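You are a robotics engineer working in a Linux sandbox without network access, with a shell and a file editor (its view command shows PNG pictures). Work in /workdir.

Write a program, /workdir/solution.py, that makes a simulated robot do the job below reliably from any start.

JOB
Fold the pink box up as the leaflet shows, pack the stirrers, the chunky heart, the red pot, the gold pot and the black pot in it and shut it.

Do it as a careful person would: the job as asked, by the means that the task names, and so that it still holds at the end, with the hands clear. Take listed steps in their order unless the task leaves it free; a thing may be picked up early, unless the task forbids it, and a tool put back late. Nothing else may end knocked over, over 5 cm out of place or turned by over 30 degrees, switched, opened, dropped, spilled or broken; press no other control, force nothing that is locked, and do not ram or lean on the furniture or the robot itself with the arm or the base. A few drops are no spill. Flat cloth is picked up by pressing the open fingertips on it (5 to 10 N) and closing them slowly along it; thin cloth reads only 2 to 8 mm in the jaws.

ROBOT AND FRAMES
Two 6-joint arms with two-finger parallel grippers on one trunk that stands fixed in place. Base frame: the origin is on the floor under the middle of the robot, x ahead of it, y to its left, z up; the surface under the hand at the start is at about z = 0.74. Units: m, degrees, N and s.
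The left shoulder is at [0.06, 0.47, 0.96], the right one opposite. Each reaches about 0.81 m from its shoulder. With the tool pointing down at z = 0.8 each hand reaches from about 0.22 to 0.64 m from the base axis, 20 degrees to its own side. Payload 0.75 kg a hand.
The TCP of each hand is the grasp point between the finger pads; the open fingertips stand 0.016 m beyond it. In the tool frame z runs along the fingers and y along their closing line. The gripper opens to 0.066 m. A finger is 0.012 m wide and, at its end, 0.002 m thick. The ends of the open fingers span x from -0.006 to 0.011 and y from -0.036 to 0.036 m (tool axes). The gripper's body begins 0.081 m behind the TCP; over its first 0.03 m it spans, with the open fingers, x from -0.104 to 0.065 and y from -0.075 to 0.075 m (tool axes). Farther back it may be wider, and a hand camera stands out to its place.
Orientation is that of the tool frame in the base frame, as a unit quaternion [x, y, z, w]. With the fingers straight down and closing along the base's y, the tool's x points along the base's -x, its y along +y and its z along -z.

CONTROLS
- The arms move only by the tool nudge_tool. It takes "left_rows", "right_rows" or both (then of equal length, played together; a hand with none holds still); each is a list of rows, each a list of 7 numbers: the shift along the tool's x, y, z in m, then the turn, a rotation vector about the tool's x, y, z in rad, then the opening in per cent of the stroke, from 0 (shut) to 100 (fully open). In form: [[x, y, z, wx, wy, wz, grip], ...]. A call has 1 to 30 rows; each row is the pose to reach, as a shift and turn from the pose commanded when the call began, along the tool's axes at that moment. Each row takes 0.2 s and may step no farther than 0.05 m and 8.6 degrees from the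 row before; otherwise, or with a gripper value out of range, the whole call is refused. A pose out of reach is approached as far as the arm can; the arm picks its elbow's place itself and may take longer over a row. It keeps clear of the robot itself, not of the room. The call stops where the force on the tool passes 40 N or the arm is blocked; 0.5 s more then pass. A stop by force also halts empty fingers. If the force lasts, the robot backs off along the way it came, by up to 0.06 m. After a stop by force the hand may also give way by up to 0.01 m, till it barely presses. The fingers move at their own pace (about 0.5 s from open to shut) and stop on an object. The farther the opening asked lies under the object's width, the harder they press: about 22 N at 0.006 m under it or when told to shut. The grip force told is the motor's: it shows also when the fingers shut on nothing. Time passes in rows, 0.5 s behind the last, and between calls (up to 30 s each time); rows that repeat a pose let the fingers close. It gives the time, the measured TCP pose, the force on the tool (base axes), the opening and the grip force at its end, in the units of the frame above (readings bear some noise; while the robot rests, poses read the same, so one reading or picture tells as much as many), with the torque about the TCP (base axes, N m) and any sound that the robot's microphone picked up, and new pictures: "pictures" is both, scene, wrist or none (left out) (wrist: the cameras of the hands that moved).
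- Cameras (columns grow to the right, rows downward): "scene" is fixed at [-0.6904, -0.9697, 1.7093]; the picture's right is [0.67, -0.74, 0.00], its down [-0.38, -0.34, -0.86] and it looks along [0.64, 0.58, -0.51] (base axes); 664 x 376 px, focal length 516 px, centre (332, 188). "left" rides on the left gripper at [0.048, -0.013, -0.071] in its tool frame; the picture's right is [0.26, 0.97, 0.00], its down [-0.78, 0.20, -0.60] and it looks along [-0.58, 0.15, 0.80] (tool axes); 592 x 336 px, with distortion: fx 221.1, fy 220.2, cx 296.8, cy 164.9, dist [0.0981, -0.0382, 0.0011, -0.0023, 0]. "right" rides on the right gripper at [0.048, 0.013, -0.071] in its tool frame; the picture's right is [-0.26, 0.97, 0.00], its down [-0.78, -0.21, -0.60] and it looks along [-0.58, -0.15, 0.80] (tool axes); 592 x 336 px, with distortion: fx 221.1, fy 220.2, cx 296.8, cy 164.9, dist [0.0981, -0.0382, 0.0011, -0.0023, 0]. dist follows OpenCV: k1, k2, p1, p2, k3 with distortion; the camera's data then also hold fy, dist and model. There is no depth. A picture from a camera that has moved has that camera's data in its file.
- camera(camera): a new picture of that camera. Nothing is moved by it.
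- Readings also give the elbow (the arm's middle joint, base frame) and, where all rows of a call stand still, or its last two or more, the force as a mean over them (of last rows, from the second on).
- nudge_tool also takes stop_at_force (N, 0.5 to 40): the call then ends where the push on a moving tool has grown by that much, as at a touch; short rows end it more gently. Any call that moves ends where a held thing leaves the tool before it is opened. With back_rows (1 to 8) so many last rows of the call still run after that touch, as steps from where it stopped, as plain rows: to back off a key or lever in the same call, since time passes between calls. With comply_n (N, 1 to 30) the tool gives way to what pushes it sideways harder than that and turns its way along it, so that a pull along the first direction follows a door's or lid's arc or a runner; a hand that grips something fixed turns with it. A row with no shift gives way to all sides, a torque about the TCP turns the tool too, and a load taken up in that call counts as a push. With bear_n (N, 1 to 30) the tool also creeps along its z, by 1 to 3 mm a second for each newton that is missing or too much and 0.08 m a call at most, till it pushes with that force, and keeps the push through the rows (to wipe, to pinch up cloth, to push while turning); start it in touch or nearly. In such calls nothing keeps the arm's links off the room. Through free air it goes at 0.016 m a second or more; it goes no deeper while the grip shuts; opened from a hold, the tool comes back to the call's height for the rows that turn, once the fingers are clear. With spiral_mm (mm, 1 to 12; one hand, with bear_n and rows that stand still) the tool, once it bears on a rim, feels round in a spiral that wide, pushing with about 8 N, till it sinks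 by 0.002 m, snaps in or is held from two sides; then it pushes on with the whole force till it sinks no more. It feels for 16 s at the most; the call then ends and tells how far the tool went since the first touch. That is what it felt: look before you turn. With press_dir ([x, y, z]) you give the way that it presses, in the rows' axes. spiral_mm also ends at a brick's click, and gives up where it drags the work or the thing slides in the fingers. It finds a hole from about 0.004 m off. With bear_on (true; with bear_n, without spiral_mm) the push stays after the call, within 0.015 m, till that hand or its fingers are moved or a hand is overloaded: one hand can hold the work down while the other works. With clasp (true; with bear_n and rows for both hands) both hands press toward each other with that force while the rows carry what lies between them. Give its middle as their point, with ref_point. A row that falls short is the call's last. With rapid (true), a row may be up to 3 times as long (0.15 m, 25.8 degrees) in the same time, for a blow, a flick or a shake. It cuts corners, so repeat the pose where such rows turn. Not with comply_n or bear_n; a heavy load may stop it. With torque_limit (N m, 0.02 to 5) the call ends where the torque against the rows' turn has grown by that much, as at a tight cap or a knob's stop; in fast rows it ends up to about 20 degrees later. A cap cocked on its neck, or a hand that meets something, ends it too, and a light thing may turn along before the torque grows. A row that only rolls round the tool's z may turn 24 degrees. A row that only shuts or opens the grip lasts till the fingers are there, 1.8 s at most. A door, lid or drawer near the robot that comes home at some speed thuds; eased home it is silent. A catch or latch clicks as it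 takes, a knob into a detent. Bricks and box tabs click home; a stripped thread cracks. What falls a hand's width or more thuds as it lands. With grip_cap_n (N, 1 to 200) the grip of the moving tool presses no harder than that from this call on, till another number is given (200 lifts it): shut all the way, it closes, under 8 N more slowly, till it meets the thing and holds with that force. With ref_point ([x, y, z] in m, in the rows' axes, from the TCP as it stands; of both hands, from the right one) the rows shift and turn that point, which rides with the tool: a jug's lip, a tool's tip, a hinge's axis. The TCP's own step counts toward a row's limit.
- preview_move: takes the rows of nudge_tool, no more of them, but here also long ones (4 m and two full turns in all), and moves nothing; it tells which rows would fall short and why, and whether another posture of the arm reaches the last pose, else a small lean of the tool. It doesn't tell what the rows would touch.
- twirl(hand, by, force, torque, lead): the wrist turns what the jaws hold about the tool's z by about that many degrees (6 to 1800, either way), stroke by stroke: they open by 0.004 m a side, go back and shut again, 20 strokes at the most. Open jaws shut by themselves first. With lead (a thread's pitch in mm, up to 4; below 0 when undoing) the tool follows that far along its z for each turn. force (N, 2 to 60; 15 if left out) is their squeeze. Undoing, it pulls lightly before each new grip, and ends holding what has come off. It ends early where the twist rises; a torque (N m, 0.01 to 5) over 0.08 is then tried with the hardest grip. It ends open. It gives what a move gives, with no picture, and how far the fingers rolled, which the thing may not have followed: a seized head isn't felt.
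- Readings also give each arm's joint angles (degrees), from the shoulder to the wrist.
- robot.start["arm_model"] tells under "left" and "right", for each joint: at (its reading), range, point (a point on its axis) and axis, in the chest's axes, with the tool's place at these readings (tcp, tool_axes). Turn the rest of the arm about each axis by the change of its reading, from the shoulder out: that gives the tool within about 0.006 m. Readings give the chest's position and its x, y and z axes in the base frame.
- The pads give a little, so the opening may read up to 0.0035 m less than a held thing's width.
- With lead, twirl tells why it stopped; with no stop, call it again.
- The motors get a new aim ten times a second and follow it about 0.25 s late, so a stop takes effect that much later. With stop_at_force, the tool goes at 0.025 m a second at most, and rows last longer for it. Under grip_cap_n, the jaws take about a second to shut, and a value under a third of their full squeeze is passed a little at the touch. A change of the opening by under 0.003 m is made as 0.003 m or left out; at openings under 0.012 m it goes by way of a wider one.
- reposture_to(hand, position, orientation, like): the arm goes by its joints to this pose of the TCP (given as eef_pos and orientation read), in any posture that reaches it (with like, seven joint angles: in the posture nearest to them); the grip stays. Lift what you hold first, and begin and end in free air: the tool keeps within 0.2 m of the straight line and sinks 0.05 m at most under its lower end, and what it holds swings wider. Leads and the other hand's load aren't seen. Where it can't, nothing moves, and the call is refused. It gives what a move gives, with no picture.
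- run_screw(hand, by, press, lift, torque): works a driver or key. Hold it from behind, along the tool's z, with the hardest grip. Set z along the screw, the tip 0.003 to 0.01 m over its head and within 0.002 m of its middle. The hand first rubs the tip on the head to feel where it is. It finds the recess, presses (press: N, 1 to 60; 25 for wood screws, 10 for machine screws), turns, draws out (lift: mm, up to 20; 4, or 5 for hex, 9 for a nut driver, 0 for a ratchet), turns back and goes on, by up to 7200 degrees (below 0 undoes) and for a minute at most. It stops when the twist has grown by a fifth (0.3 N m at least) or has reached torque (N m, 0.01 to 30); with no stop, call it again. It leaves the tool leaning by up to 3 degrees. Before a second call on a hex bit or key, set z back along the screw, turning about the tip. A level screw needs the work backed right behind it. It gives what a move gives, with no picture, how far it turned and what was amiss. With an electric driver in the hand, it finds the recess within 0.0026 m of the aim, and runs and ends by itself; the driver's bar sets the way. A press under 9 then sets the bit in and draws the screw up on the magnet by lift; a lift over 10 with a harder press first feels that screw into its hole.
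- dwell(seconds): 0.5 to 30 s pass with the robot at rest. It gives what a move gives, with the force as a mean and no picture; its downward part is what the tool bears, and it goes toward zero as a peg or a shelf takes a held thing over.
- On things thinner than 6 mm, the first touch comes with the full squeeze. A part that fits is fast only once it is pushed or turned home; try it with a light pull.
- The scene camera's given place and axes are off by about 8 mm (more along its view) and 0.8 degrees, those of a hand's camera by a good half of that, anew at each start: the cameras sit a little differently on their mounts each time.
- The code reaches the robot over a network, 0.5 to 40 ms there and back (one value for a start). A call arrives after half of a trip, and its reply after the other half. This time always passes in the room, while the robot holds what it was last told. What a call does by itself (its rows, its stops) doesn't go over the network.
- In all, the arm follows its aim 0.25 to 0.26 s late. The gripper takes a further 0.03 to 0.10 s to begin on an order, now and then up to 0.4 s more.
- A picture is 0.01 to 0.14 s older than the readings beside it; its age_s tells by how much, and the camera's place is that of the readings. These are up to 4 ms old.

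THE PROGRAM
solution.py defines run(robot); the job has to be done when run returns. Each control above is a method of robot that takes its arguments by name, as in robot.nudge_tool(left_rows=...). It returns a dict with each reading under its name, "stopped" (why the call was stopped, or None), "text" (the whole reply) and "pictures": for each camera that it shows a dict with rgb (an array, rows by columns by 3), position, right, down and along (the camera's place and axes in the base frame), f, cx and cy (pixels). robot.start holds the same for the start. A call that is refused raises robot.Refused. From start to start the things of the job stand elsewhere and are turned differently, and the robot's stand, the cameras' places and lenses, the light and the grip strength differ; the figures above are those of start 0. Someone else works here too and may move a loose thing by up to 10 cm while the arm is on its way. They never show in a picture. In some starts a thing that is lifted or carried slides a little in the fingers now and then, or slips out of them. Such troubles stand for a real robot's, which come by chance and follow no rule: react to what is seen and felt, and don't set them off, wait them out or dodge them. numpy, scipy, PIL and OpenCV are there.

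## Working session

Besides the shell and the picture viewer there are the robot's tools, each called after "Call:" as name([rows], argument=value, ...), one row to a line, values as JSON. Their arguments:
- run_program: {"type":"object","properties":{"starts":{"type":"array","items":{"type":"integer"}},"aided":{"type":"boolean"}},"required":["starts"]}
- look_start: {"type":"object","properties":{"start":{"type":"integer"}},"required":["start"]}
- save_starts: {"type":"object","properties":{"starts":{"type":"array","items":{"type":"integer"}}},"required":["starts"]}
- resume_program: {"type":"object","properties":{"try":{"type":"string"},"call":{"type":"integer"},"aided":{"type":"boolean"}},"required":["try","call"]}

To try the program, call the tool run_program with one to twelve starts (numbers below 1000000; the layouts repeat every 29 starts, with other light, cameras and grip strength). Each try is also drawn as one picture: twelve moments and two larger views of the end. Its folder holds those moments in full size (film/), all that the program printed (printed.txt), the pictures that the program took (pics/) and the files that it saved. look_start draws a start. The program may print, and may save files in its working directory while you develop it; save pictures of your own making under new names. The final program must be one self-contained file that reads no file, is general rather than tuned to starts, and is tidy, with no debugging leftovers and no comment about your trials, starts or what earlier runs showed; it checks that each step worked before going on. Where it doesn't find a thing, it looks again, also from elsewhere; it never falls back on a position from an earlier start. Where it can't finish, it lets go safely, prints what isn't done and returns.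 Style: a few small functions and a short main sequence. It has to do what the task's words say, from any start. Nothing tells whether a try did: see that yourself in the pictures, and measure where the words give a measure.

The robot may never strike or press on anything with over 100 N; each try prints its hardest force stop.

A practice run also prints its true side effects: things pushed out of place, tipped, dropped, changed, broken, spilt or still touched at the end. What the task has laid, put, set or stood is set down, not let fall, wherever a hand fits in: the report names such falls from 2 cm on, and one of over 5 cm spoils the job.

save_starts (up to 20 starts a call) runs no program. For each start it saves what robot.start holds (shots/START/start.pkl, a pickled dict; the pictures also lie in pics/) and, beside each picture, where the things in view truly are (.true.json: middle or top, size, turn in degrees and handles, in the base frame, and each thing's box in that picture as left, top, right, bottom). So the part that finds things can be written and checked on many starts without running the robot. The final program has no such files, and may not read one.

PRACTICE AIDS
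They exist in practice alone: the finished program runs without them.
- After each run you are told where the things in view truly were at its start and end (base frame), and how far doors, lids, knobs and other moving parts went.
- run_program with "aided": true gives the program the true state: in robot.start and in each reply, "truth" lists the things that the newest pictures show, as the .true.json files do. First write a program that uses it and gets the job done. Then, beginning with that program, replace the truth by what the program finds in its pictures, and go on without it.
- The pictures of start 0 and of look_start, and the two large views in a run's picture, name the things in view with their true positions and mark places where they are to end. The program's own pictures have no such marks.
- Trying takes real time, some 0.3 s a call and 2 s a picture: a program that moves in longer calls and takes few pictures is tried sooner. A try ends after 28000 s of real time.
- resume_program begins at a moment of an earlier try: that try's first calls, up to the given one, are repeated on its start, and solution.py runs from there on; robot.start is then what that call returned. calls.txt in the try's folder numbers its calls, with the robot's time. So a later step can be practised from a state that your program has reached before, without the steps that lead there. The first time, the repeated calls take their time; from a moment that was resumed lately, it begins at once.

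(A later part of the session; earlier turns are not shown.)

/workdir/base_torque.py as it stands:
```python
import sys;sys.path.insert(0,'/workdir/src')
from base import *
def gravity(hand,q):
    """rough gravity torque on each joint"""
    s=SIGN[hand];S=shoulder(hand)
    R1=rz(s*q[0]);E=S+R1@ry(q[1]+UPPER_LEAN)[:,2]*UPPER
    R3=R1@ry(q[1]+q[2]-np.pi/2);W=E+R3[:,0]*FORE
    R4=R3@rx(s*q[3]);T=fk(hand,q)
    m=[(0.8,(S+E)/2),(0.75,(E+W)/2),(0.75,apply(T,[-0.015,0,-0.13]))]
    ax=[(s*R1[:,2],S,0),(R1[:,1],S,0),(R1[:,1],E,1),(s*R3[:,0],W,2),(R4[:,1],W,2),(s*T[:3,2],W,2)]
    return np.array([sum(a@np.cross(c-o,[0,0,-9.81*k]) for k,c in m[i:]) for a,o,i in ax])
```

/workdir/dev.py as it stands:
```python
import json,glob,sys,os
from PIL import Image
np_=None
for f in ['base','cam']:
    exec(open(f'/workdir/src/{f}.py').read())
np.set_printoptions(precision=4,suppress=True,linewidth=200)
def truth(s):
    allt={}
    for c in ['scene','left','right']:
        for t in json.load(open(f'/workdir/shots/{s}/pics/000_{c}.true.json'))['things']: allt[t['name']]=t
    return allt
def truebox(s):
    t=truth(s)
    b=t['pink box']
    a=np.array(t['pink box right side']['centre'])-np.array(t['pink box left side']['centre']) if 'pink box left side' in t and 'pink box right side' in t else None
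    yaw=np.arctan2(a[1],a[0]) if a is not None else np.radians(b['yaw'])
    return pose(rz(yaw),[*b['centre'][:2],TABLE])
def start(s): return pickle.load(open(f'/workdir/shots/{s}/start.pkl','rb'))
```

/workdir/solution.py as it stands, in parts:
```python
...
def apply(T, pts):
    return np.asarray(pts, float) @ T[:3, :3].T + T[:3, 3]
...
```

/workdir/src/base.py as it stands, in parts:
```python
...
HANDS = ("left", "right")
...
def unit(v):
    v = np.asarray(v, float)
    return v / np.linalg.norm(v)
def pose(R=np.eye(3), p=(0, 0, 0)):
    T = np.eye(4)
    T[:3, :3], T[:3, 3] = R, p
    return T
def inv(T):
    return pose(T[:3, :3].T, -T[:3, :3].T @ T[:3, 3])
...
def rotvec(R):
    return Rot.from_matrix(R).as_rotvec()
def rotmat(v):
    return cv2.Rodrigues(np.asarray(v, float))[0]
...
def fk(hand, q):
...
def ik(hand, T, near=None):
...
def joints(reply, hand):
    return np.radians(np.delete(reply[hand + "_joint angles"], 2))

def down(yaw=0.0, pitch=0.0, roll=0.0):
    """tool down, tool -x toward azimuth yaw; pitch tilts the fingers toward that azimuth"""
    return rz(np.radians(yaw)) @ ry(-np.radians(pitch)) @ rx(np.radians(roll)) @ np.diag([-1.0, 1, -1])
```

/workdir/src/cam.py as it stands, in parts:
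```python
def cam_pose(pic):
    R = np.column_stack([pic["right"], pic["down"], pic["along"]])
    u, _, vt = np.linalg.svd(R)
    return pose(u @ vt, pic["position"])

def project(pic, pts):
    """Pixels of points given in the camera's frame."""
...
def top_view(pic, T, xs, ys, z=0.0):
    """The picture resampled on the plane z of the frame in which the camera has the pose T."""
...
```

```bash
cd /workdir; cat > fit2.py <<'E'
exec(open('dev.py').read())
from base_torque import gravity
def jac(h,q):
    T=fk(h,q);J=[]
    for j in range(6):
        U=fk(h,q+np.eye(6)[j]*1e-5);J.append(np.r_[U[:3,3]-T[:3,3],rotvec(U[:3,:3]@T[:3,:3].T)]/1e-5)
    return np.array(J).T
for s in [0,13]:
  L=pickle.load(open(f'runs/005_start{s}/log.pkl','rb'))
  for h in HANDS:
    E=[];TAU=[];G=[];DIR=[];prev=ik(h,L[0]['cmd'][h]);Tp=L[0]['cmd'][h]
    for l in L[1:]:
        if l['hand']!=h: continue
        r=l['r'];q=joints(r,h);Tc=l['cmd'][h];qc=ik(h,Tc)
        D=inv(Tp)@Tc; qb=ik(h,Tp@pose(rotmat(rotvec(D[:3,:3])*.85),D[:3,3]*.85))
        E.append(np.degrees(q-qc));TAU.append(jac(h,q).T@np.r_[r[h+'_contact_force'],r[h+'_wrist_torque']]);G.append(gravity(h,q));DIR.append(np.degrees(qc-qb));Tp=Tc
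    E,TAU,G,DIR=map(np.array,(E,TAU,G,DIR))
    print(s,h)
    for j in range(6):
        A=np.c_[G[:,j],np.tanh(DIR[:,j]/0.3),np.ones(len(E))]
        c=np.linalg.lstsq(A.T@A+np.diag([.01,0,0.01]),A.T@E[:,j],rcond=None)[0]
        A2=np.c_[E[:,j],G[:,j],np.ones(len(E))];c2=np.linalg.lstsq(A2.T@A2+np.diag([0,.001,0.001]),A2.T@TAU[:,j],rcond=None)[0]
        print('  j',j,'err=g,dir,1',c.round(2),'res',(E[:,j]-A@c).std().round(2),'| tau=e,g,1',c2.round(2),'res',(TAU[:,j]-A2@c2).std().round(2),'G',G[:,j].mean().round(2))
    if s==13 and h=='right':
        print(np.c_[E[:,1:3],DIR[:,1:3],G[:,1:3],TAU[:,1:3]].round(2))
E
python3 fit2.py
```

```text
0 left
  j 0 err=g,dir,1 [ 0.   -0.23  0.05] res 0.09 | tau=e,g,1 [0.62 0.   0.08] res 0.2 G 0.0
  j 1 err=g,dir,1 [ 0.17 -0.47 -0.54] res 0.2 | tau=e,g,1 [-1.19  0.09  0.94] res 1.14 G 7.53
  j 2 err=g,dir,1 [-0.83 -0.17  2.27] res 0.45 | tau=e,g,1 [  1.09  14.28 -45.6 ] res 2.15 G 3.3
  j 3 err=g,dir,1 [ 0.97 -0.1  -0.6 ] res 0.17 | tau=e,g,1 [-0.08 -1.09 -0.03] res 0.15 G -0.05
  j 4 err=g,dir,1 [-1.57 -0.1   0.64] res 0.31 | tau=e,g,1 [ 2.73 -0.26 -0.04] res 2.46 G 0.12
  j 5 err=g,dir,1 [ 0.06 -0.42  0.03] res 0.25 | tau=e,g,1 [ 0.15  0.01 -0.02] res 0.06 G -0.0
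0 right
  j 0 err=g,dir,1 [ 0.   -0.21 -0.12] res 0.13 | tau=e,g,1 [0.7  0.   0.13] res 0.31 G 0.0
  j 1 err=g,dir,1 [ 0.13 -0.56 -1.03] res 0.19 | tau=e,g,1 [ 0.    0.35 -1.8 ] res 0.67 G 6.29
  j 2 err=g,dir,1 [ 0.24 -0.24 -0.35] res 0.36 | tau=e,g,1 [ 2.91  0.58 -2.36] res 2.54 G 3.14
  j 3 err=g,dir,1 [-0.38 -0.02  0.27] res 0.31 | tau=e,g,1 [ 0.14  0.08 -0.03] res 0.14 G -0.02
  j 4 err=g,dir,1 [ 0.58  0.02 -0.32] res 0.25 | tau=e,g,1 [ 2.14 -0.42  1.11] res 1.93 G 0.05
  j 5 err=g,dir,1 [-0.15 -0.39 -0.12] res 0.26 | tau=e,g,1 [0.23 0.13 0.05] res 0.06 G 0.0
13 left
  j 0 err=g,dir,1 [ 0.   -0.18  0.03] res 0.18 | tau=e,g,1 [-0.12  0.   -0.08] res 0.28 G 0.0
  j 1 err=g,dir,1 [ 0.25 -0.57 -0.91] res 0.34 | tau=e,g,1 [-0.37  0.26 -0.69] res 1.0 G 7.46
  j 2 err=g,dir,1 [ 0.6   0.24 -2.43] res 0.45 | tau=e,g,1 [ -3.1   12.4  -41.37] res 2.95 G 3.28
  j 3 err=g,dir,1 [ 0.17 -0.31 -0.73] res 0.18 | tau=e,g,1 [-0.08 -1.25 -0.09] res 0.12 G -0.05
  j 4 err=g,dir,1 [1.19 0.21 0.27] res 0.48 | tau=e,g,1 [  4.06 -14.05   0.75] res 1.88 G 0.11
  j 5 err=g,dir,1 [-0.09 -0.36  0.11] res 0.26 | tau=e,g,1 [ 0.13  0.37 -0.03] res 0.08 G -0.0
13 right
  j 0 err=g,dir,1 [ 0.   -0.11 -0.14] res 0.19 | tau=e,g,1 [0.06 0.   0.02] res 0.41 G 0.0
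  j 1 err=g,dir,1 [ 0.04 -0.58 -0.27] res 0.45 | tau=e,g,1 [-0.29  0.13 -0.79] res 0.62 G 6.48
  j 2 err=g,dir,1 [ 0.36 -0.31 -0.75] res 0.43 | tau=e,g,1 [ 3.02 -2.18  5.65] res 2.36 G 3.15
  j 3 err=g,dir,1 [ 0.4  -0.06  0.45] res 0.3 | tau=e,g,1 [ 0.19 -0.65 -0.06] res 0.14 G -0.02
  j 4 err=g,dir,1 [ 0.58  0.01 -0.21] res 0.21 | tau=e,g,1 [ 3.72 -3.22  0.7 ] res 1.88 G 0.05
  j 5 err=g,dir,1 [-0.3  -0.34 -0.19] res 0.33 | tau=e,g,1 [0.22 0.55 0.06] res 0.1 G 0.0
[[ 0.32 -0.26  0.55  1.59  7.2   3.32 -0.77 -1.95]
 [ 0.76  0.34 -0.15  0.34  6.38  3.25  0.34 -3.01]
 [-0.46  0.57  1.15  1.53  6.41  2.96 -1.18 -1.2 ]
 [-0.62  0.45  1.14 -1.48  6.83  3.01  0.65  3.25]
 [-0.58  0.33  1.6  -3.48  7.58  3.22  0.94  3.61]
 [-1.33  1.62  1.11 -2.09  7.99  3.32  1.61  4.13]
 [ 0.55  0.65 -1.1   1.19  7.69  3.34 -0.34 -4.09]
 [ 0.95 -0.13 -2.02  1.82  6.46  3.29 -0.03 -3.41]
 [ 0.99 -0.56 -1.01  1.42  5.43  3.19 -0.   -2.89]
 [-0.91  1.52  3.75 -5.32  6.95  3.19  0.59  3.32]
 [ 0.34  0.12  0.14  3.23  5.39  2.67  0.18 -2.36]
 [-0.1   0.1   3.68 -6.75  7.46  3.18  0.69  3.26]
 [ 0.71 -0.09 -3.49  1.6   5.57  3.18  0.   -3.56]
 [-0.17  0.29 -3.59  2.32  3.33  3.32 -0.07 -2.54]
 [-0.44  0.27  6.22 -6.34  6.49  3.08  0.44  2.66]
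 [-0.44  0.27  0.    0.    6.52  3.12 -0.88 -0.99]
 [-0.44  0.27  0.    0.    6.52  3.12  0.42  2.23]
 [-0.34  0.17  0.    0.    6.38  2.97 -0.8  -1.09]
 [-0.34  0.17  0.    0.    6.5   3.08 -0.19  0.23]]
```

```bash
cd /workdir; cat > src/e2.py <<'E'
def run(robot):
    LOG=[]
    r=robot.start
    cmd={h:pose(Rot.from_quat(r[h+'_orientation']).as_matrix(),r[h+'_eef_pos']) for h in HANDS}
    def go(h,T,grip=100,tag=None,step=0.03,hold=0,**kw):
        D=inv(cmd[h])@T
        rv=rotvec(D[:3,:3]); d=D[:3,3]
        n=int(max(np.linalg.norm(d)/step,np.linalg.norm(rv)/0.13))+1
        rows=[[*(d*i/n),*(rv*i/n),grip] for i in range(1,n+1)]
        rows+= [rows[-1]]*hold
        r=robot.nudge_tool(**{h+'_rows':[[float(x) for x in a] for a in rows[:30]]},**kw)
        cmd[h]=T
        LOG.append(dict(r=r,cmd=T,hand=h,tag=tag))
        return r
    h='right'
    T0=pose(down(40),[0.35,-0.12,0.85])
    go(h,T0); q0=ik(h,T0)
    for j in range(6):
        for a in [.4,.8,1.2,1.6,2,3,4,3.6,3.2,2.8,2.4,2,1,0,-2,-4,-3,-2,-1,0]:
            go(h,fk(h,q0+np.radians(a)*np.eye(6)[j]),tag=('j',j,a))
    for k in range(4):
        LOG.append(dict(r=robot.dwell(seconds=2),cmd=cmd[h],hand=h,tag=('dwell',k)))
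    for st in [0.003,0.01,0.03,0.049]:
        for z in [0.06,0]:
            go(h,pose(down(40),[0.35,-0.12,0.85+z]),step=st,tag=('speed',st,z))
    for z in [0.79,0.775,0.77,0.765,0.76,0.755,0.75,0.745,0.74,0.735,0.73,0.72,0.73,0.74,0.75,0.76,0.77,0.78]:
        go(h,pose(down(40),[0.35,-0.12,z]),grip=0,step=0.005,tag=('press',z),pictures='wrist' if z in(0.79,0.77,0.75,0.74,0.72) else 'none')
    pickle.dump(LOG,open('log.pkl','wb'))
E
cat src/base.py src/e2.py > solution.py
```

```text
(no output)
```

Call:
run_program(starts=[13])

```text
start 13: the program ran to its end; ended at 136 s after 151 calls; force stops 1, the hardest at 40 N; side effects: none; picture: runs/006_start13/film.png
truly, at the start (base frame, m): pink box middle [0.393, -0.103, 0.741], turned -168.0 degrees; stirrers middle [0.418, 0.23, 0.748], turned 139.0 degrees; pink box inside top [0.393, -0.105, 0.743], turned -168.0 degrees; chunky heart middle [0.305, 0.297, 0.749], turned -104.0 degrees; red pot middle [0.356, 0.388, 0.755], turned -101.0 degrees; gold pot middle [0.301, 0.194, 0.755], turned 132.0 degrees; black pot middle [0.322, 0.128, 0.755], turned -91.0 degrees; pink box right front ear middle [0.25, -0.019, 0.741], turned to -0.0 degrees (shut 90.0, open 0.0); pink box front wall middle [0.369, 0.007, 0.741], turned to -0.0 degrees (shut 90.0, open 0.0); pink box wall top middle [0.363, 0.035, 0.741], turned to -0.0 degrees (shut 90.0, open 0.0); pink box inner wall middle [0.357, 0.062, 0.741], turned to -0.0 degrees (shut 90.0, open 0.0); pink box right side middle [0.274, -0.129, 0.741], turned to 0.0 degrees (shut 90.0, open 0.0); pink box left front ear middle [0.488, 0.033, 0.741], turned to -0.0 degrees (shut 90.0, open 0.0); pink box right back ear middle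 [0.298, -0.238, 0.741], turned to 0.0 degrees (shut 90.0, open 0.0); pink box left side middle [0.512, -0.077, 0.741], turned to 0.0 degrees (shut 90.0, open 0.0); pink box back wall middle [0.417, -0.213, 0.741], turned to -0.0 degrees (shut 90.0, open 0.0)
truly, at the end (base frame, m): pink box middle [0.396, -0.099, 0.741], turned -168.0 degrees; stirrers middle [0.418, 0.23, 0.748], turned 139.0 degrees; chunky heart middle [0.305, 0.297, 0.749], turned -104.0 degrees; red pot middle [0.356, 0.388, 0.755], turned -101.0 degrees; gold pot middle [0.301, 0.194, 0.755], turned 132.0 degrees; black pot middle [0.322, 0.128, 0.755], turned -91.0 degrees; pink box right side middle [0.277, -0.125, 0.742], turned to 0.1 degrees (shut 90.0, open 0.0); pink box back wall middle [0.42, -0.209, 0.742], turned to 0.0 degrees (shut 90.0, open 0.0); pink box right back ear middle [0.301, -0.234, 0.742], turned to 0.1 degrees (shut 90.0, open 0.0); pink box front wall middle [0.372, 0.01, 0.742], turned to 0.0 degrees (shut 90.0, open 0.0); pink box right front ear middle [0.253, -0.015, 0.742], turned to 0.0 degrees (shut 90.0, open 0.0); pink box wall top middle [0.366, 0.039, 0.742], turned to -0.0 degrees (shut 90.0, open 0.0); pink box left side middle [0.516, -0.073, 0.742], turned to 0.0 degrees (shut 90.0, open 0.0); pink box inner wall middle [0.36, 0.066, 0.742], turned to -0.0 degrees (shut 90.0, open 0.0); pink box left back ear middle [0.539, -0.182, 0.742], turned to 0.0 degrees (shut 90.0, open 0.0); pink box left front ear middle [0.491, 0.037, 0.742], turned to -0.0 degrees (shut 90.0, open 0.0)
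truly, parts that move: pink box right front ear turns from 90 (shut) to 0 (open) degrees: -0 at the start, -0 to -0 on the way, 0 at the end; pink box front wall turns from 90 (shut) to 0 (open) degrees: -0 at the start, -0 to -0 on the way, 0 at the end; pink box wall top turns from 90 (shut) to 0 (open) degrees: -0 at the start, -0 to -0 on the way, -0 at the end; pink box inner wall turns from 90 (shut) to 0 (open) degrees: -0 at the start, -0 to -0 on the way, -0 at the end; pink box right side turns from 90 (shut) to 0 (open) degrees: 0 at the start, 0 to 0.1 on the way, 0.1 at the end; pink box left front ear turns from 90 (shut) to 0 (open) degrees: -0 at the start, -0 to -0 on the way, -0 at the end; pink box right back ear turns from 90 (shut) to 0 (open) degrees: 0 at the start, 0 to 0.1 on the way, 0.1 at the end; pink box left side turns from 90 (shut) to 0 (open) degrees: 0 at the start, 0 to 0 on the way, 0 at the end
```

```bash
cd /workdir; cat >> dev.py <<'E'
def jac(h,q):
    T=fk(h,q);J=[]
    for j in range(6):
        U=fk(h,q+np.eye(6)[j]*1e-5);J.append(np.r_[U[:3,3]-T[:3,3],rotvec(U[:3,:3]@T[:3,:3].T)]/1e-5)
    return np.array(J).T
E
python3 - <<'E'
exec(open('dev.py').read())
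L=pickle.load(open('runs/006_start13/log.pkl','rb'));h='right'
q0=ik(h,L[0]['cmd']);print(np.degrees(q0))
for j in range(6):
    ls=[l for l in L if l['tag'] and l['tag'][:2]==('j',j)]
    if j==0: print('cmd ',' '.join(f"{l['tag'][2]:5.1f}" for l in ls))
    print('err',j,' '.join(f"{np.degrees(joints(l['r'],h)-ik(h,l['cmd']))[j]:5.1f}" for l in ls))
    print('tau',j,' '.join(f"{(jac(h,joints(l['r'],h)).T@np.r_[l['r'][h+'_contact_force'],l['r'][h+'_wrist_torque']])[j]:5.1f}" for l in ls))
for l in L:
    if l['tag'] and l['tag'][0]!='j':
        r=l['r'];print(l['tag'],np.degrees(joints(r,h)-ik(h,l['cmd'])).round(1),((r[h+'_eef_pos']-l['cmd'][:3,3])*1000).round(1),r[h+'_eef_pos'][2],r[h+'_contact_force'],r['stopped'],r[h+'_finger_gap'])
print([l['r']['text'] for l in L if l['r']['stopped']][0][:200])
E
```

```text
[50.3558 27.9546 91.419   0.     60.6264 10.3558]
cmd    0.4   0.8   1.2   1.6   2.0   3.0   4.0   3.6   3.2   2.8   2.4   2.0   1.0   0.0  -2.0  -4.0  -3.0  -2.0  -1.0   0.0
err 0   0.0  -0.3  -0.3  -0.3  -0.3  -0.2  -0.3   0.1   0.5   0.4   0.4   0.4   0.2   0.2   0.3   0.3  -0.4  -0.4  -0.2  -0.4
tau 0  -0.1  -0.5  -0.3  -0.4  -0.1  -0.3  -0.6   0.0   0.2   0.5   0.3  -0.0   0.3   0.5  -0.0   0.1  -0.3  -0.5  -0.3  -0.1
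err 1  -0.7  -0.8  -0.8  -0.7  -0.7  -0.7  -0.4   0.0   0.4   0.8   0.9   0.7   0.5   0.6   0.7   0.8  -0.2  -1.1  -0.9  -0.9
tau 1  -1.0  -1.5  -1.1  -0.5  -0.9  -0.8   0.7   0.4   0.4   0.9   1.0   0.3   0.1   0.9   1.0   2.1  -0.7  -1.7  -0.9  -0.8
err 2   0.2  -0.0   0.5   0.2   0.4  -0.1  -0.0   0.4   0.5   0.8   0.7   0.7   0.9   0.7   1.1   1.1   0.3   0.2   0.3   0.1
tau 2  -1.2  -0.7  -1.4  -1.4  -1.5  -1.0  -1.3   3.1   2.7   2.5   2.7   3.2   2.8   3.0   2.5   3.1  -0.3  -1.6  -1.7  -1.5
err 3  -0.0   0.1   0.2   0.3   0.4   0.0   0.1   0.6   0.5   0.5   0.5   0.5   0.5   0.5   0.4   0.6   0.3   0.2   0.1   0.3
tau 3  -0.2  -0.2  -0.0  -0.1  -0.1  -0.1  -0.1  -0.1   0.2   0.0   0.2   0.3  -0.0  -0.2  -0.1  -0.0  -0.0   0.0  -0.4  -0.1
err 4  -0.5  -0.5  -0.1  -0.2  -0.4  -0.7  -0.6  -0.2   0.1  -0.5  -0.3  -0.2  -0.2   0.1  -0.2  -0.0  -0.7  -0.6  -0.3  -0.6
tau 4  -0.3   0.6   0.6   0.5   0.5  -0.5  -0.2   1.3   1.8  -0.1   0.1  -0.1   0.1   1.2  -0.5   0.1  -0.5  -0.1   0.4  -0.5
err 5  -0.7  -0.9  -0.8  -0.9  -0.9  -0.7  -0.6  -0.2   0.1  -0.2   0.0  -0.1   0.0   0.2   0.0   0.2  -0.8  -1.1  -0.9  -0.6
tau 5  -0.1  -0.2  -0.2  -0.2  -0.2  -0.2  -0.2  -0.1   0.1   0.1   0.1   0.2   0.1   0.1   0.1   0.1  -0.1  -0.2  -0.2  -0.1
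('dwell', 0) [-0.2 -0.3  0.3  0.5  0.1 -0.6] [-0.6 -0.4  1.1] 0.8511 [-2.7, -2.9, 1.1] None 0.066
('dwell', 1) [-0.2 -0.3  0.2  0.5 -0.  -0.6] [-0.5 -0.2  1.1] 0.8511 [-2.1, -2.4, 1.8] None 0.066
('dwell', 2) [-0.2 -0.3  0.2  0.5 -0.  -0.5] [-0.5 -0.1  1.2] 0.8512 [-0.5, -1.8, 0.6] None 0.066
('dwell', 3) [-0.2 -0.3  0.2  0.5 -0.  -0.5] [-0.4 -0.   1.2] 0.8512 [-1.1, -0.6, 1.1] None 0.066
('speed', 0.003, 0.06) [-0.2  0.6  0.8  0.5 -0.2 -0.5] [-2.6 -3.1 -8.5] 0.9015 [1.3, 1.1, -5.5] None 0.066
('speed', 0.003, 0) [-0.2 -0.6 -0.1  0.5 -0.  -0.4] [1.2 1.8 5.4] 0.8554 [1.0, 0.1, 3.0] None 0.066
('speed', 0.01, 0.06) [-0.2  0.8  0.8  0.5 -0.4 -0.4] [ -2.3  -2.3 -10.2] 0.8998 [0.5, 0.1, -5.3] None 0.066
('speed', 0.01, 0) [-0.2 -0.5 -0.2  0.5 -0.1 -0.4] [1.4 2.1 4.5] 0.8545 [0.3, -0.1, 3.2] None 0.066
('speed', 0.03, 0.06) [-0.3  1.   0.7  0.5 -0.6 -0.4] [ -1.7  -1.6 -11.8] 0.8982 [-0.4, 0.7, -5.0] None 0.066
('speed', 0.03, 0) [-0.2 -0.3 -0.4  0.5 -0.  -0.4] [2.  2.7 3.8] 0.8538 [0.5, 0.5, 3.6] None 0.066
('speed', 0.049, 0.06) [-0.3  0.7  1.1  0.5 -0.7 -0.4] [ -2.2  -2.9 -10.8] 0.8992 [1.6, 0.7, -6.1] None 0.066
('speed', 0.049, 0) [-0.2 -0.5 -0.3  0.5 -0.  -0.2] [1.6 2.2 5.1] 0.8551 [1.7, -0.6, 2.3] None 0.066
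('press', 0.79) [-0.2 -0.6 -0.4  0.6  0.3 -0.5] [2.1 3.4 6.1] 0.7961 [0.3, 1.3, 3.8] None 0.0
('press', 0.775) [-0.2 -0.7 -0.2  0.6 -0.1 -0.5] [2.1 3.3 6.8] 0.7818 [0.6, 0.2, 4.0] None 0.0
('press', 0.77) [-0.2 -0.7 -0.2  0.6 -0.  -0.5] [2.1 3.4 6.4] 0.7764 [1.1, 1.0, 2.4] None 0.0
('press', 0.765) [-0.2 -0.6 -0.1  0.6 -0.1 -0.5] [1.5 2.5 5. ] 0.77 [-0.6, -1.5, 3.0] None 0.0
('press', 0.76) [-0.2 -0.6 -0.1  0.6 -0.1 -0.5] [1.5 2.5 5. ] 0.765 [-1.2, -1.3, 2.9] None 0.0
('press', 0.755) [-0.2 -0.7  0.   0.6 -0.1 -0.5] [1.7 2.7 6.2] 0.7612 [-1.7, -1.5, 5.8] None 0.0
('press', 0.75) [-0.2 -1.4  0.1  0.6  0.4 -0.5] [ 1.8  2.7 11. ] 0.761 [-6.4, -7.0, 13.8] None 0.0
('press', 0.745) [-0.2 -2.   0.1  0.6  0.9 -0.5] [ 2.1  3.  15.9] 0.7609 [-8.2, -10.7, 21.7] None 0.0
('press', 0.74) [-0.2 -2.7  0.   0.6  1.2 -0.5] [ 2.8  4.3 20.8] 0.7608 [-5.9, -7.0, 27.2] None 0.0
('press', 0.735) [-0.2 -3.2  0.   0.6  1.7 -0.5] [ 3.5  5.1 25.8] 0.7608 [-10.2, -12.6, 31.9] None 0.0
('press', 0.73) [-0.3 -4.   0.1  0.6  1.7 -0.5] [ 5.9  6.4 32. ] 0.762 [3.7, 4.2, 0.3] stopped in row 2 (right hand): the force on the tool passed its limit at 40 N (the readings are from after the stop); the commanded pose is now the measured one 0.0
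('press', 0.72) [-0.3 -5.4  0.3  0.7  2.2 -0.5] [ 6.8  7.8 41.7] 0.7617 [-4.0, -4.6, 12.2] None 0.0
('press', 0.73) [-0.3 -4.   0.1  0.7  1.2 -0.5] [ 6.7  7.6 31.9] 0.7619 [2.3, 1.7, 1.1] None 0.0
('press', 0.74) [-0.3 -3.1 -0.1  0.7  1.7 -0.5] [ 3.9  4.1 24.5] 0.7645 [5.9, 6.1, -7.1] None 0.0
('press', 0.75) [-0.3 -3.1 -0.1  0.7  1.6 -0.5] [ 3.9  4.1 25. ] 0.775 [6.1, 7.6, -5.3] None 0.0
('press', 0.76) [-0.3 -2.9 -0.1  0.7  1.8 -0.5] [ 2.7  2.7 23.4] 0.7834 [4.2, 3.6, -6.1] None 0.0
('press', 0.77) [-0.3 -2.9 -0.   0.7  1.6 -0.5] [ 2.7  2.6 22.7] 0.7927 [4.3, 5.8, -5.7] None 0.0
('press', 0.78) [-0.3 -2.9  0.   0.6  1.5 -0.5] [ 2.3  1.9 23.1] 0.8031 [5.0, 5.6, -5.2] None 0.0
time: 128.1
left_eef_pos: [0.3776, 0.3481, 1.0726]
left_orientation: [0.001, 1.0, 0.005, -0.009]
left_contact_force: [0.2, -0.3, 0.0]
left_wrist_torque: [0.0, 0.01, 0.01]
left_finger_gap: 0.066
left_g
```

```bash
cd /workdir
python3 - <<'E'
exec(open('dev.py').read())
ims=[]
for s,h in [(0,'right'),(5,'right'),(7,'left'),(13,'left')]:
    r=start(s);p=r['pictures'][h]
    T=pose(Rot.from_quat(r[h+'_orientation']).as_matrix(),r[h+'_eef_pos']);M=inv(T)@cam_pose(p)
    im=(255*(p['rgb']/255.)**0.55).astype('uint8')[70:230,150:440];im=cv2.resize(im,None,fx=3,fy=3,interpolation=cv2.INTER_CUBIC)
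    for y in(-.033,.033):
        for x in(-.006,0,.006,.011):
            u=project(p,apply(inv(M),[x,y,.016]));cv2.circle(im,(int((u[0]-150+.5)*3),int((u[1]-70+.5)*3)),2,(0,255,0),-1)
    ims.append(im)
Image.fromarray(np.vstack([np.hstack(ims[:2]),np.hstack(ims[2:])])).save('tmp/m.png')
E
```

```text
(no output)
```

View /workdir/tmp/m.png

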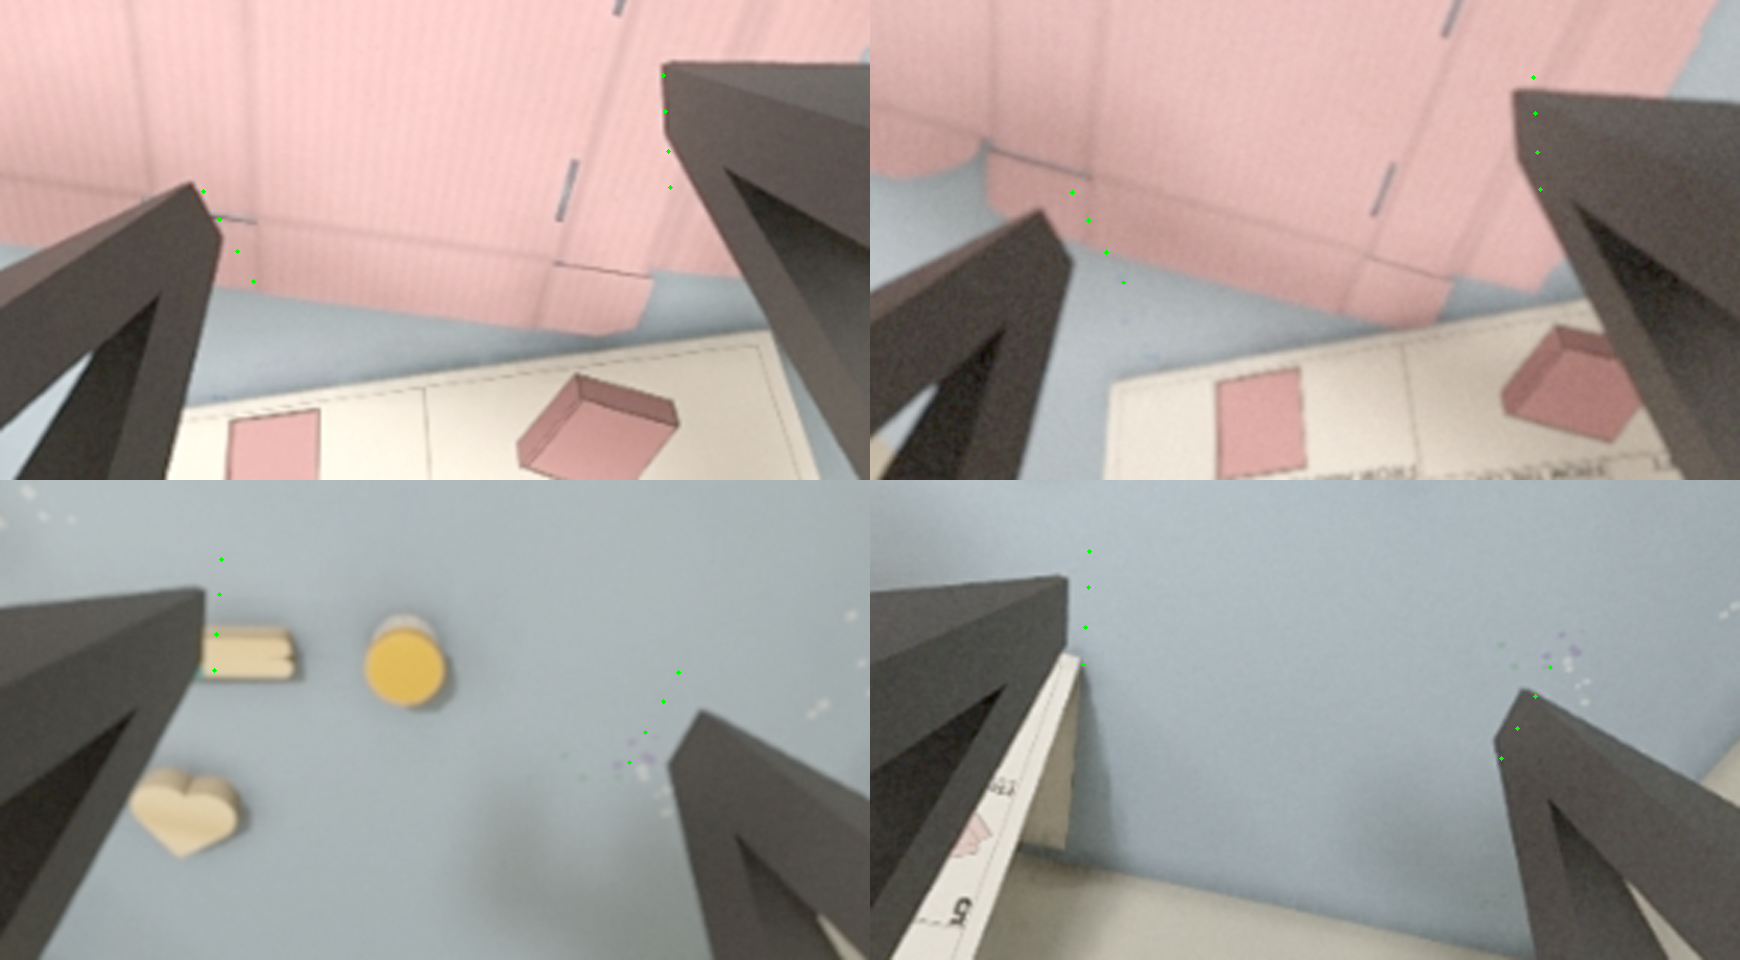

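```bash
cd /workdir; cat > fit3.py <<'E'
exec(open('dev.py').read())
from scipy.optimize import least_squares
from scipy import ndimage
def tw(x): return pose(rotmat(x[:3]),x[3:6])
G0=np.array([-4,8,33,-19,33,35,8,21,46.])
def model(g):
    xa,xb,yi,xc,yc,yo,xe,xd,yd=g
    segs=[((xa,yi,16),(xb,yi,16),6,.2,.8),((xc,yc,-24),(xa,yi,16),14,.02,.9),((xe,yo,16),(xd,yd,-24),14,.1,.9)]
    P=[];T=[]
    for s in(1,-1):
        for a,b,n,t0,t1 in segs:
            a=np.array(a)*[1,s,1]/1000;b=np.array(b)*[1,s,1]/1000
            P.append(a+np.linspace(t0,t1,n)[:,None]*(b-a));T.append(np.tile(unit(b-a)*s,(n,1)))
    return np.vstack(P),np.vstack(T)
def match(pic,M,g,rad):
    P,T=model(g);V=np.sqrt(pic['rgb'].max(2).astype('f'))
    uv=project(pic,apply(inv(M),P));t=project(pic,apply(inv(M),P+T*1e-3))-uv;t/=np.linalg.norm(t,axis=1)[:,None]
    n=np.c_[t[:,1],-t[:,0]]*SG
    s=np.arange(-rad-4,rad+4.01,.5);xy=(uv[:,None]+s[None,:,None]*n[:,None]).astype('f')
    a=cv2.remap(V*V,xy[...,0],xy[...,1],cv2.INTER_LINEAR)
    gr=ndimage.gaussian_filter1d(a,2,axis=1,order=1)
    i=np.argmax(gr*(np.abs(s)<=rad)*(np.roll(a,7,1)<70),1).clip(1,len(s)-2);k=np.arange(len(i))
    den=gr[k,i-1]-2*gr[k,i]+gr[k,i+1];d=s[i]+.5*np.clip(.5*(gr[k,i-1]-gr[k,i+1])/np.where(den<0,den,-1),-1,1)
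    return (gr[k,i]>4),uv+d[:,None]*n,n
PR=np.r_[[1/.006]*3,[1/.003]*3]*0.3
obs=[]
for s in range(40):
  for h in HANDS:
    r=start(s);p=r['pictures'][h]
    T=pose(Rot.from_quat(r[h+'_orientation']).as_matrix(),r[h+'_eef_pos']);M=inv(T)@cam_pose(p)
    obs.append([p,M,np.zeros(6),h])
for h in HANDS: print(np.mean([o[1] for o in obs if o[3]==h],0))
SG=1
p,M=obs[0][:2];ok,m,n=match(p,M,G0,1);print(n[0],m[0])
SG=1 if n[0,0]<0 else -1
g=G0.copy()
def res(o,x,g,mt):
    ok,m,n=mt
    return ((project(o[0],apply(inv(pose(o[1][:3,:3]@rotmat(x[:3]),o[1][:3,3]+x[3:])),model(g)[0][ok]))-m[ok])*n[ok]).sum(1)
def Mof(o): return pose(o[1][:3,:3]@rotmat(o[2][:3]),o[1][:3,3]+o[2][3:])
from scipy.sparse import lil_matrix
for rad in[25,12,6,4,3,3]:
    mts=[match(o[0],Mof(o),g,rad) for o in obs]
    sizes=[m[0].sum()+6 for m in mts]
    S=lil_matrix((sum(sizes),9+6*len(obs)));S[:,:9]=1;k=0
    for j,z in enumerate(sizes): S[k:k+z,9+6*j:15+6*j]=1;k+=z
    f=lambda y:np.concatenate([np.r_[res(o,y[9+6*j:15+6*j]*1e-3,y[:9],mts[j]),y[9+6*j:15+6*j]*1e-3*PR] for j,o in enumerate(obs)])
    r=least_squares(f,np.r_[g,np.concatenate([o[2]*1e3 for o in obs])],jac_sparsity=S,loss='soft_l1',f_scale=max(.5,rad/8),max_nfev=15,x_scale='jac')
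    g=r.x[:9]
    for j,o in enumerate(obs):o[2]=r.x[9+6*j:15+6*j]*1e-3
    X=np.array([o[2] for o in obs])*1e3
    print(rad,np.median(np.abs(r.fun)).round(3),g.round(2),X.mean(0).round(2),X.std(0).round(2))
for s in(0,13):
    for k in(0,1):o=obs[2*s+k];print(s,o[3],np.degrees(o[2][:3]),o[1][:3,:3].T@o[2][3:]*1e3)
print(np.array([np.median(np.abs(res(o,o[2],g,m))) for o,m in zip(obs,mts)]).round(2))
E
time python3 fit3.py
```

```text
[[ 0.2559 -0.7754 -0.5773  0.0479]
 [ 0.9667  0.2053  0.1527 -0.0127]
 [ 0.0002 -0.5971  0.8021 -0.0714]
 [ 0.      0.      0.      1.    ]]
[[-0.2564 -0.7756 -0.5768  0.0479]
 [ 0.9666 -0.206  -0.1526  0.0128]
 [-0.0005 -0.5966  0.8025 -0.071 ]
 [ 0.      0.      0.      1.    ]]
[-0.8804 -0.4743] [365.8143 156.7275]
25 0.397 [  0.35  87.53  32.84 -11.96  35.53  37.38   8.54  19.84  42.63] [ 2.49  0.37 -0.95  0.17  0.2   0.61] [16.96 13.11  6.73  2.56  1.36  3.95]
12 0.084 [  2.59 127.8   31.31 -11.26  34.97  34.69   9.25  18.59  47.26] [0.89 1.15 0.58 0.37 0.22 0.34] [5.98 5.23 4.99 3.29 2.17 4.87]
6 0.115 [  2.59 134.96  31.31 -11.26  34.97  34.69   9.25  18.59  47.26] [0.89 1.15 0.58 0.37 0.22 0.34] [5.98 5.23 4.99 3.29 2.17 4.87]
4 0.114 [  2.59 144.2   31.31 -11.26  34.97  34.69   9.25  18.59  47.26] [0.89 1.15 0.58 0.37 0.22 0.34] [5.98 5.23 4.99 3.29 2.17 4.87]
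3 0.114 [  2.59 216.68  31.31 -11.25  34.97  34.69   9.25  18.6   47.3 ] [0.86 1.15 0.58 0.37 0.22 0.33] [5.99 5.24 4.95 3.29 2.17 4.87]
3 0.112 [  2.59 220.43  31.31 -11.25  34.97  34.69   9.25  18.6   47.3 ] [0.86 1.15 0.58 0.37 0.22 0.33] [5.99 5.24 4.95 3.29 2.17 4.87]
0 left [ 0.2662 -0.3137 -0.1721] [-2.3516 -1.9158 -3.7621]
0 right [-0.4146 -0.4401 -0.2175] [1.6736 1.8752 2.3722]
13 left [-0.0523  0.4898  0.2283] [ 2.5044 -1.3168 -1.6654]
13 right [-0.1792  0.3816 -0.1764] [ 2.6116  0.0568 -0.4789]
[0.1  0.26 0.15 0.1  0.09 0.11 0.09 0.1  0.11 0.09 0.09 0.12 0.09 0.1  0.1  0.09 0.12 0.1  0.09 0.11 0.08 0.1  0.11 0.09 0.23 0.24 0.17 0.09 0.19 0.08 0.11 0.12 0.08 0.19 0.07 0.07 0.1  0.08 0.06
 0.14 0.1  0.1  0.11 0.09 0.08 0.11 0.09 0.25 0.12 0.1  0.1  0.12 0.07 0.08 0.22 0.09 0.1  0.09 0.13 0.08 0.11 0.09 0.11 0.11 0.12 0.1  0.17 0.09 0.1  0.15 0.13 0.1  0.14 0.13 0.15 0.13 0.13 0.07
 0.1  0.09]
real	0m23.044s
user	0m22.933s
sys	0m0.180s
```

```bash
cd /workdir; sed -i 's/segs=\[((xa,yi,16),(xb,yi,16),6,.2,.8)/segs=[((xa,yi,16),(xe,yi,16+xb*0.1),8,.2,.8)/; s/G0=np.array(.*/G0=np.array([-1,0,33,-15,34,35,9,19,46.])/; s/f=lambda y:np.concatenate(\[np.r_/f=lambda y:np.concatenate([np.r_/' fit3.py; sed -i 's/for rad in\[25,12,6,4,3,3\]:/for rad in[25,18,12,6,4,3,3]:/; s/    g=r.x\[:9\]/    g=r.x[:9] if rad<15 else g/' fit3.py; time python3 fit3.py | tail -15
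```

```text
[-0.88  -0.475] [368.212  152.2798]
25 0.45 [ -1.   0.  33. -15.  34.  35.   9.  19.  46.] [ 2.75  0.81  0.53 -0.11  0.19  0.74] [14.52 10.94  6.48  2.39  1.31  3.68]
18 0.155 [ -1.   0.  33. -15.  34.  35.   9.  19.  46.] [2.47 0.78 0.62 0.03 0.23 0.76] [10.53  8.37  5.76  2.96  1.7   5.11]
12 0.072 [ -0.76  -0.95  32.96 -14.68  36.62  35.38   8.86  17.31  51.44] [-0.01  1.07  0.53  0.18  0.24  0.59] [4.56 4.2  4.56 3.6  2.32 4.98]
6 0.068 [ -0.83  -0.94  32.91 -14.61  36.55  35.08   8.9   17.25  51.47] [0.05 1.   0.56 0.08 0.25 0.72] [4.44 3.99 4.52 3.63 2.31 4.96]
4 0.068 [ -0.83  -0.94  32.9  -14.61  36.54  35.07   8.89  17.25  51.45] [0.06 1.02 0.56 0.06 0.24 0.75] [4.45 3.99 4.52 3.63 2.31 4.95]
3 0.067 [ -0.83  -0.97  32.89 -14.61  36.54  35.09   8.89  17.25  51.46] [0.06 1.   0.56 0.06 0.25 0.77] [4.45 4.   4.53 3.63 2.31 4.95]
3 0.067 [ -0.83  -0.94  32.89 -14.61  36.53  35.08   8.89  17.24  51.45] [0.06 1.   0.56 0.05 0.25 0.77] [4.45 4.01 4.53 3.63 2.31 4.95]
0 left [ 0.03   -0.1372 -0.3036] [-3.3773 -2.425  -3.3613]
0 right [-0.0675  0.0693 -0.1926] [1.3709 2.4376 2.8571]
13 left [-0.3919  0.2677  0.2105] [ 2.4338 -1.9298 -1.1329]
13 right [-0.1724  0.2268 -0.1584] [ 3.5048 -0.0597  0.0816]
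[0.05 0.07 0.06 0.06 0.05 0.08 0.07 0.06 0.07 0.06 0.07 0.08 0.05 0.07 0.06 0.06 0.08 0.06 0.06 0.06 0.06 0.06 0.08 0.09 0.07 0.06 0.05 0.06 0.06 0.05 0.05 0.07 0.07 0.09 0.07 0.06 0.06 0.1  0.06
 0.11 0.05 0.05 0.06 0.06 0.05 0.05 0.06 0.06 0.08 0.05 0.05 0.07 0.06 0.06 0.13 0.06 0.05 0.07 0.04 0.05 0.06 0.05 0.06 0.08 0.08 0.06 0.07 0.05 0.08 0.07 0.06 0.05 0.08 0.09 0.06 0.08 0.06 0.06
 0.07 0.06]
real	0m29.894s
user	0m29.878s
sys	0m0.192s
```

```bash
cd /workdir; python3 - <<'E'
exec(open('dev.py').read())
ims=[]
for s in [1,2,6,8,10,4]:
    p=start(s)['pictures']['scene'];im=(255*(p['rgb']/255.)**0.6).astype('uint8').copy();Ti=inv(cam_pose(p))
    def line(a,b,c):
        u=project(p,apply(Ti,np.linspace(a,b,40)))
        for v in u: cv2.circle(im,tuple(int(round(k)) for k in v),0,c,-1)
    line([.16,-.6,.833],[.16,.6,.833],(0,255,0));line([.2,-.6,.74],[.2,.6,.74],(255,0,0));line([.6,-.6,.74],[.6,.6,.74],(255,0,0));line([.2,-.5,.74],[.8,-.5,.74],(255,0,0))
    ims.append(im)
Image.fromarray(np.vstack([np.hstack(ims[:3]),np.hstack(ims[3:])])).save('tmp/m.png')
xs=np.arange(0.05,0.85,0.004);ys=np.arange(0.65,-0.7,-0.004)
ims=[]
for s in range(29):
    p=start(s)['pictures']['scene'];im,ok=top_view(p,cam_pose(p),xs,ys,0.741);im=im.copy()
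    for x in(.2,.4,.5,.6): im[::4,int((x-.05)/.004)]=(0,255,0)
    for y in(0,-.5): im[int((.65-y)/.004),::4]=(0,255,0)
    cv2.putText(im,str(s),(2,14),0,.5,(255,255,0));ims.append(im)
ims.append(0*im)
Image.fromarray(np.vstack([np.hstack(ims[i:i+10]) for i in(0,10,20)])).save('tmp/m2.png')
E
```

```text
(no output)
```

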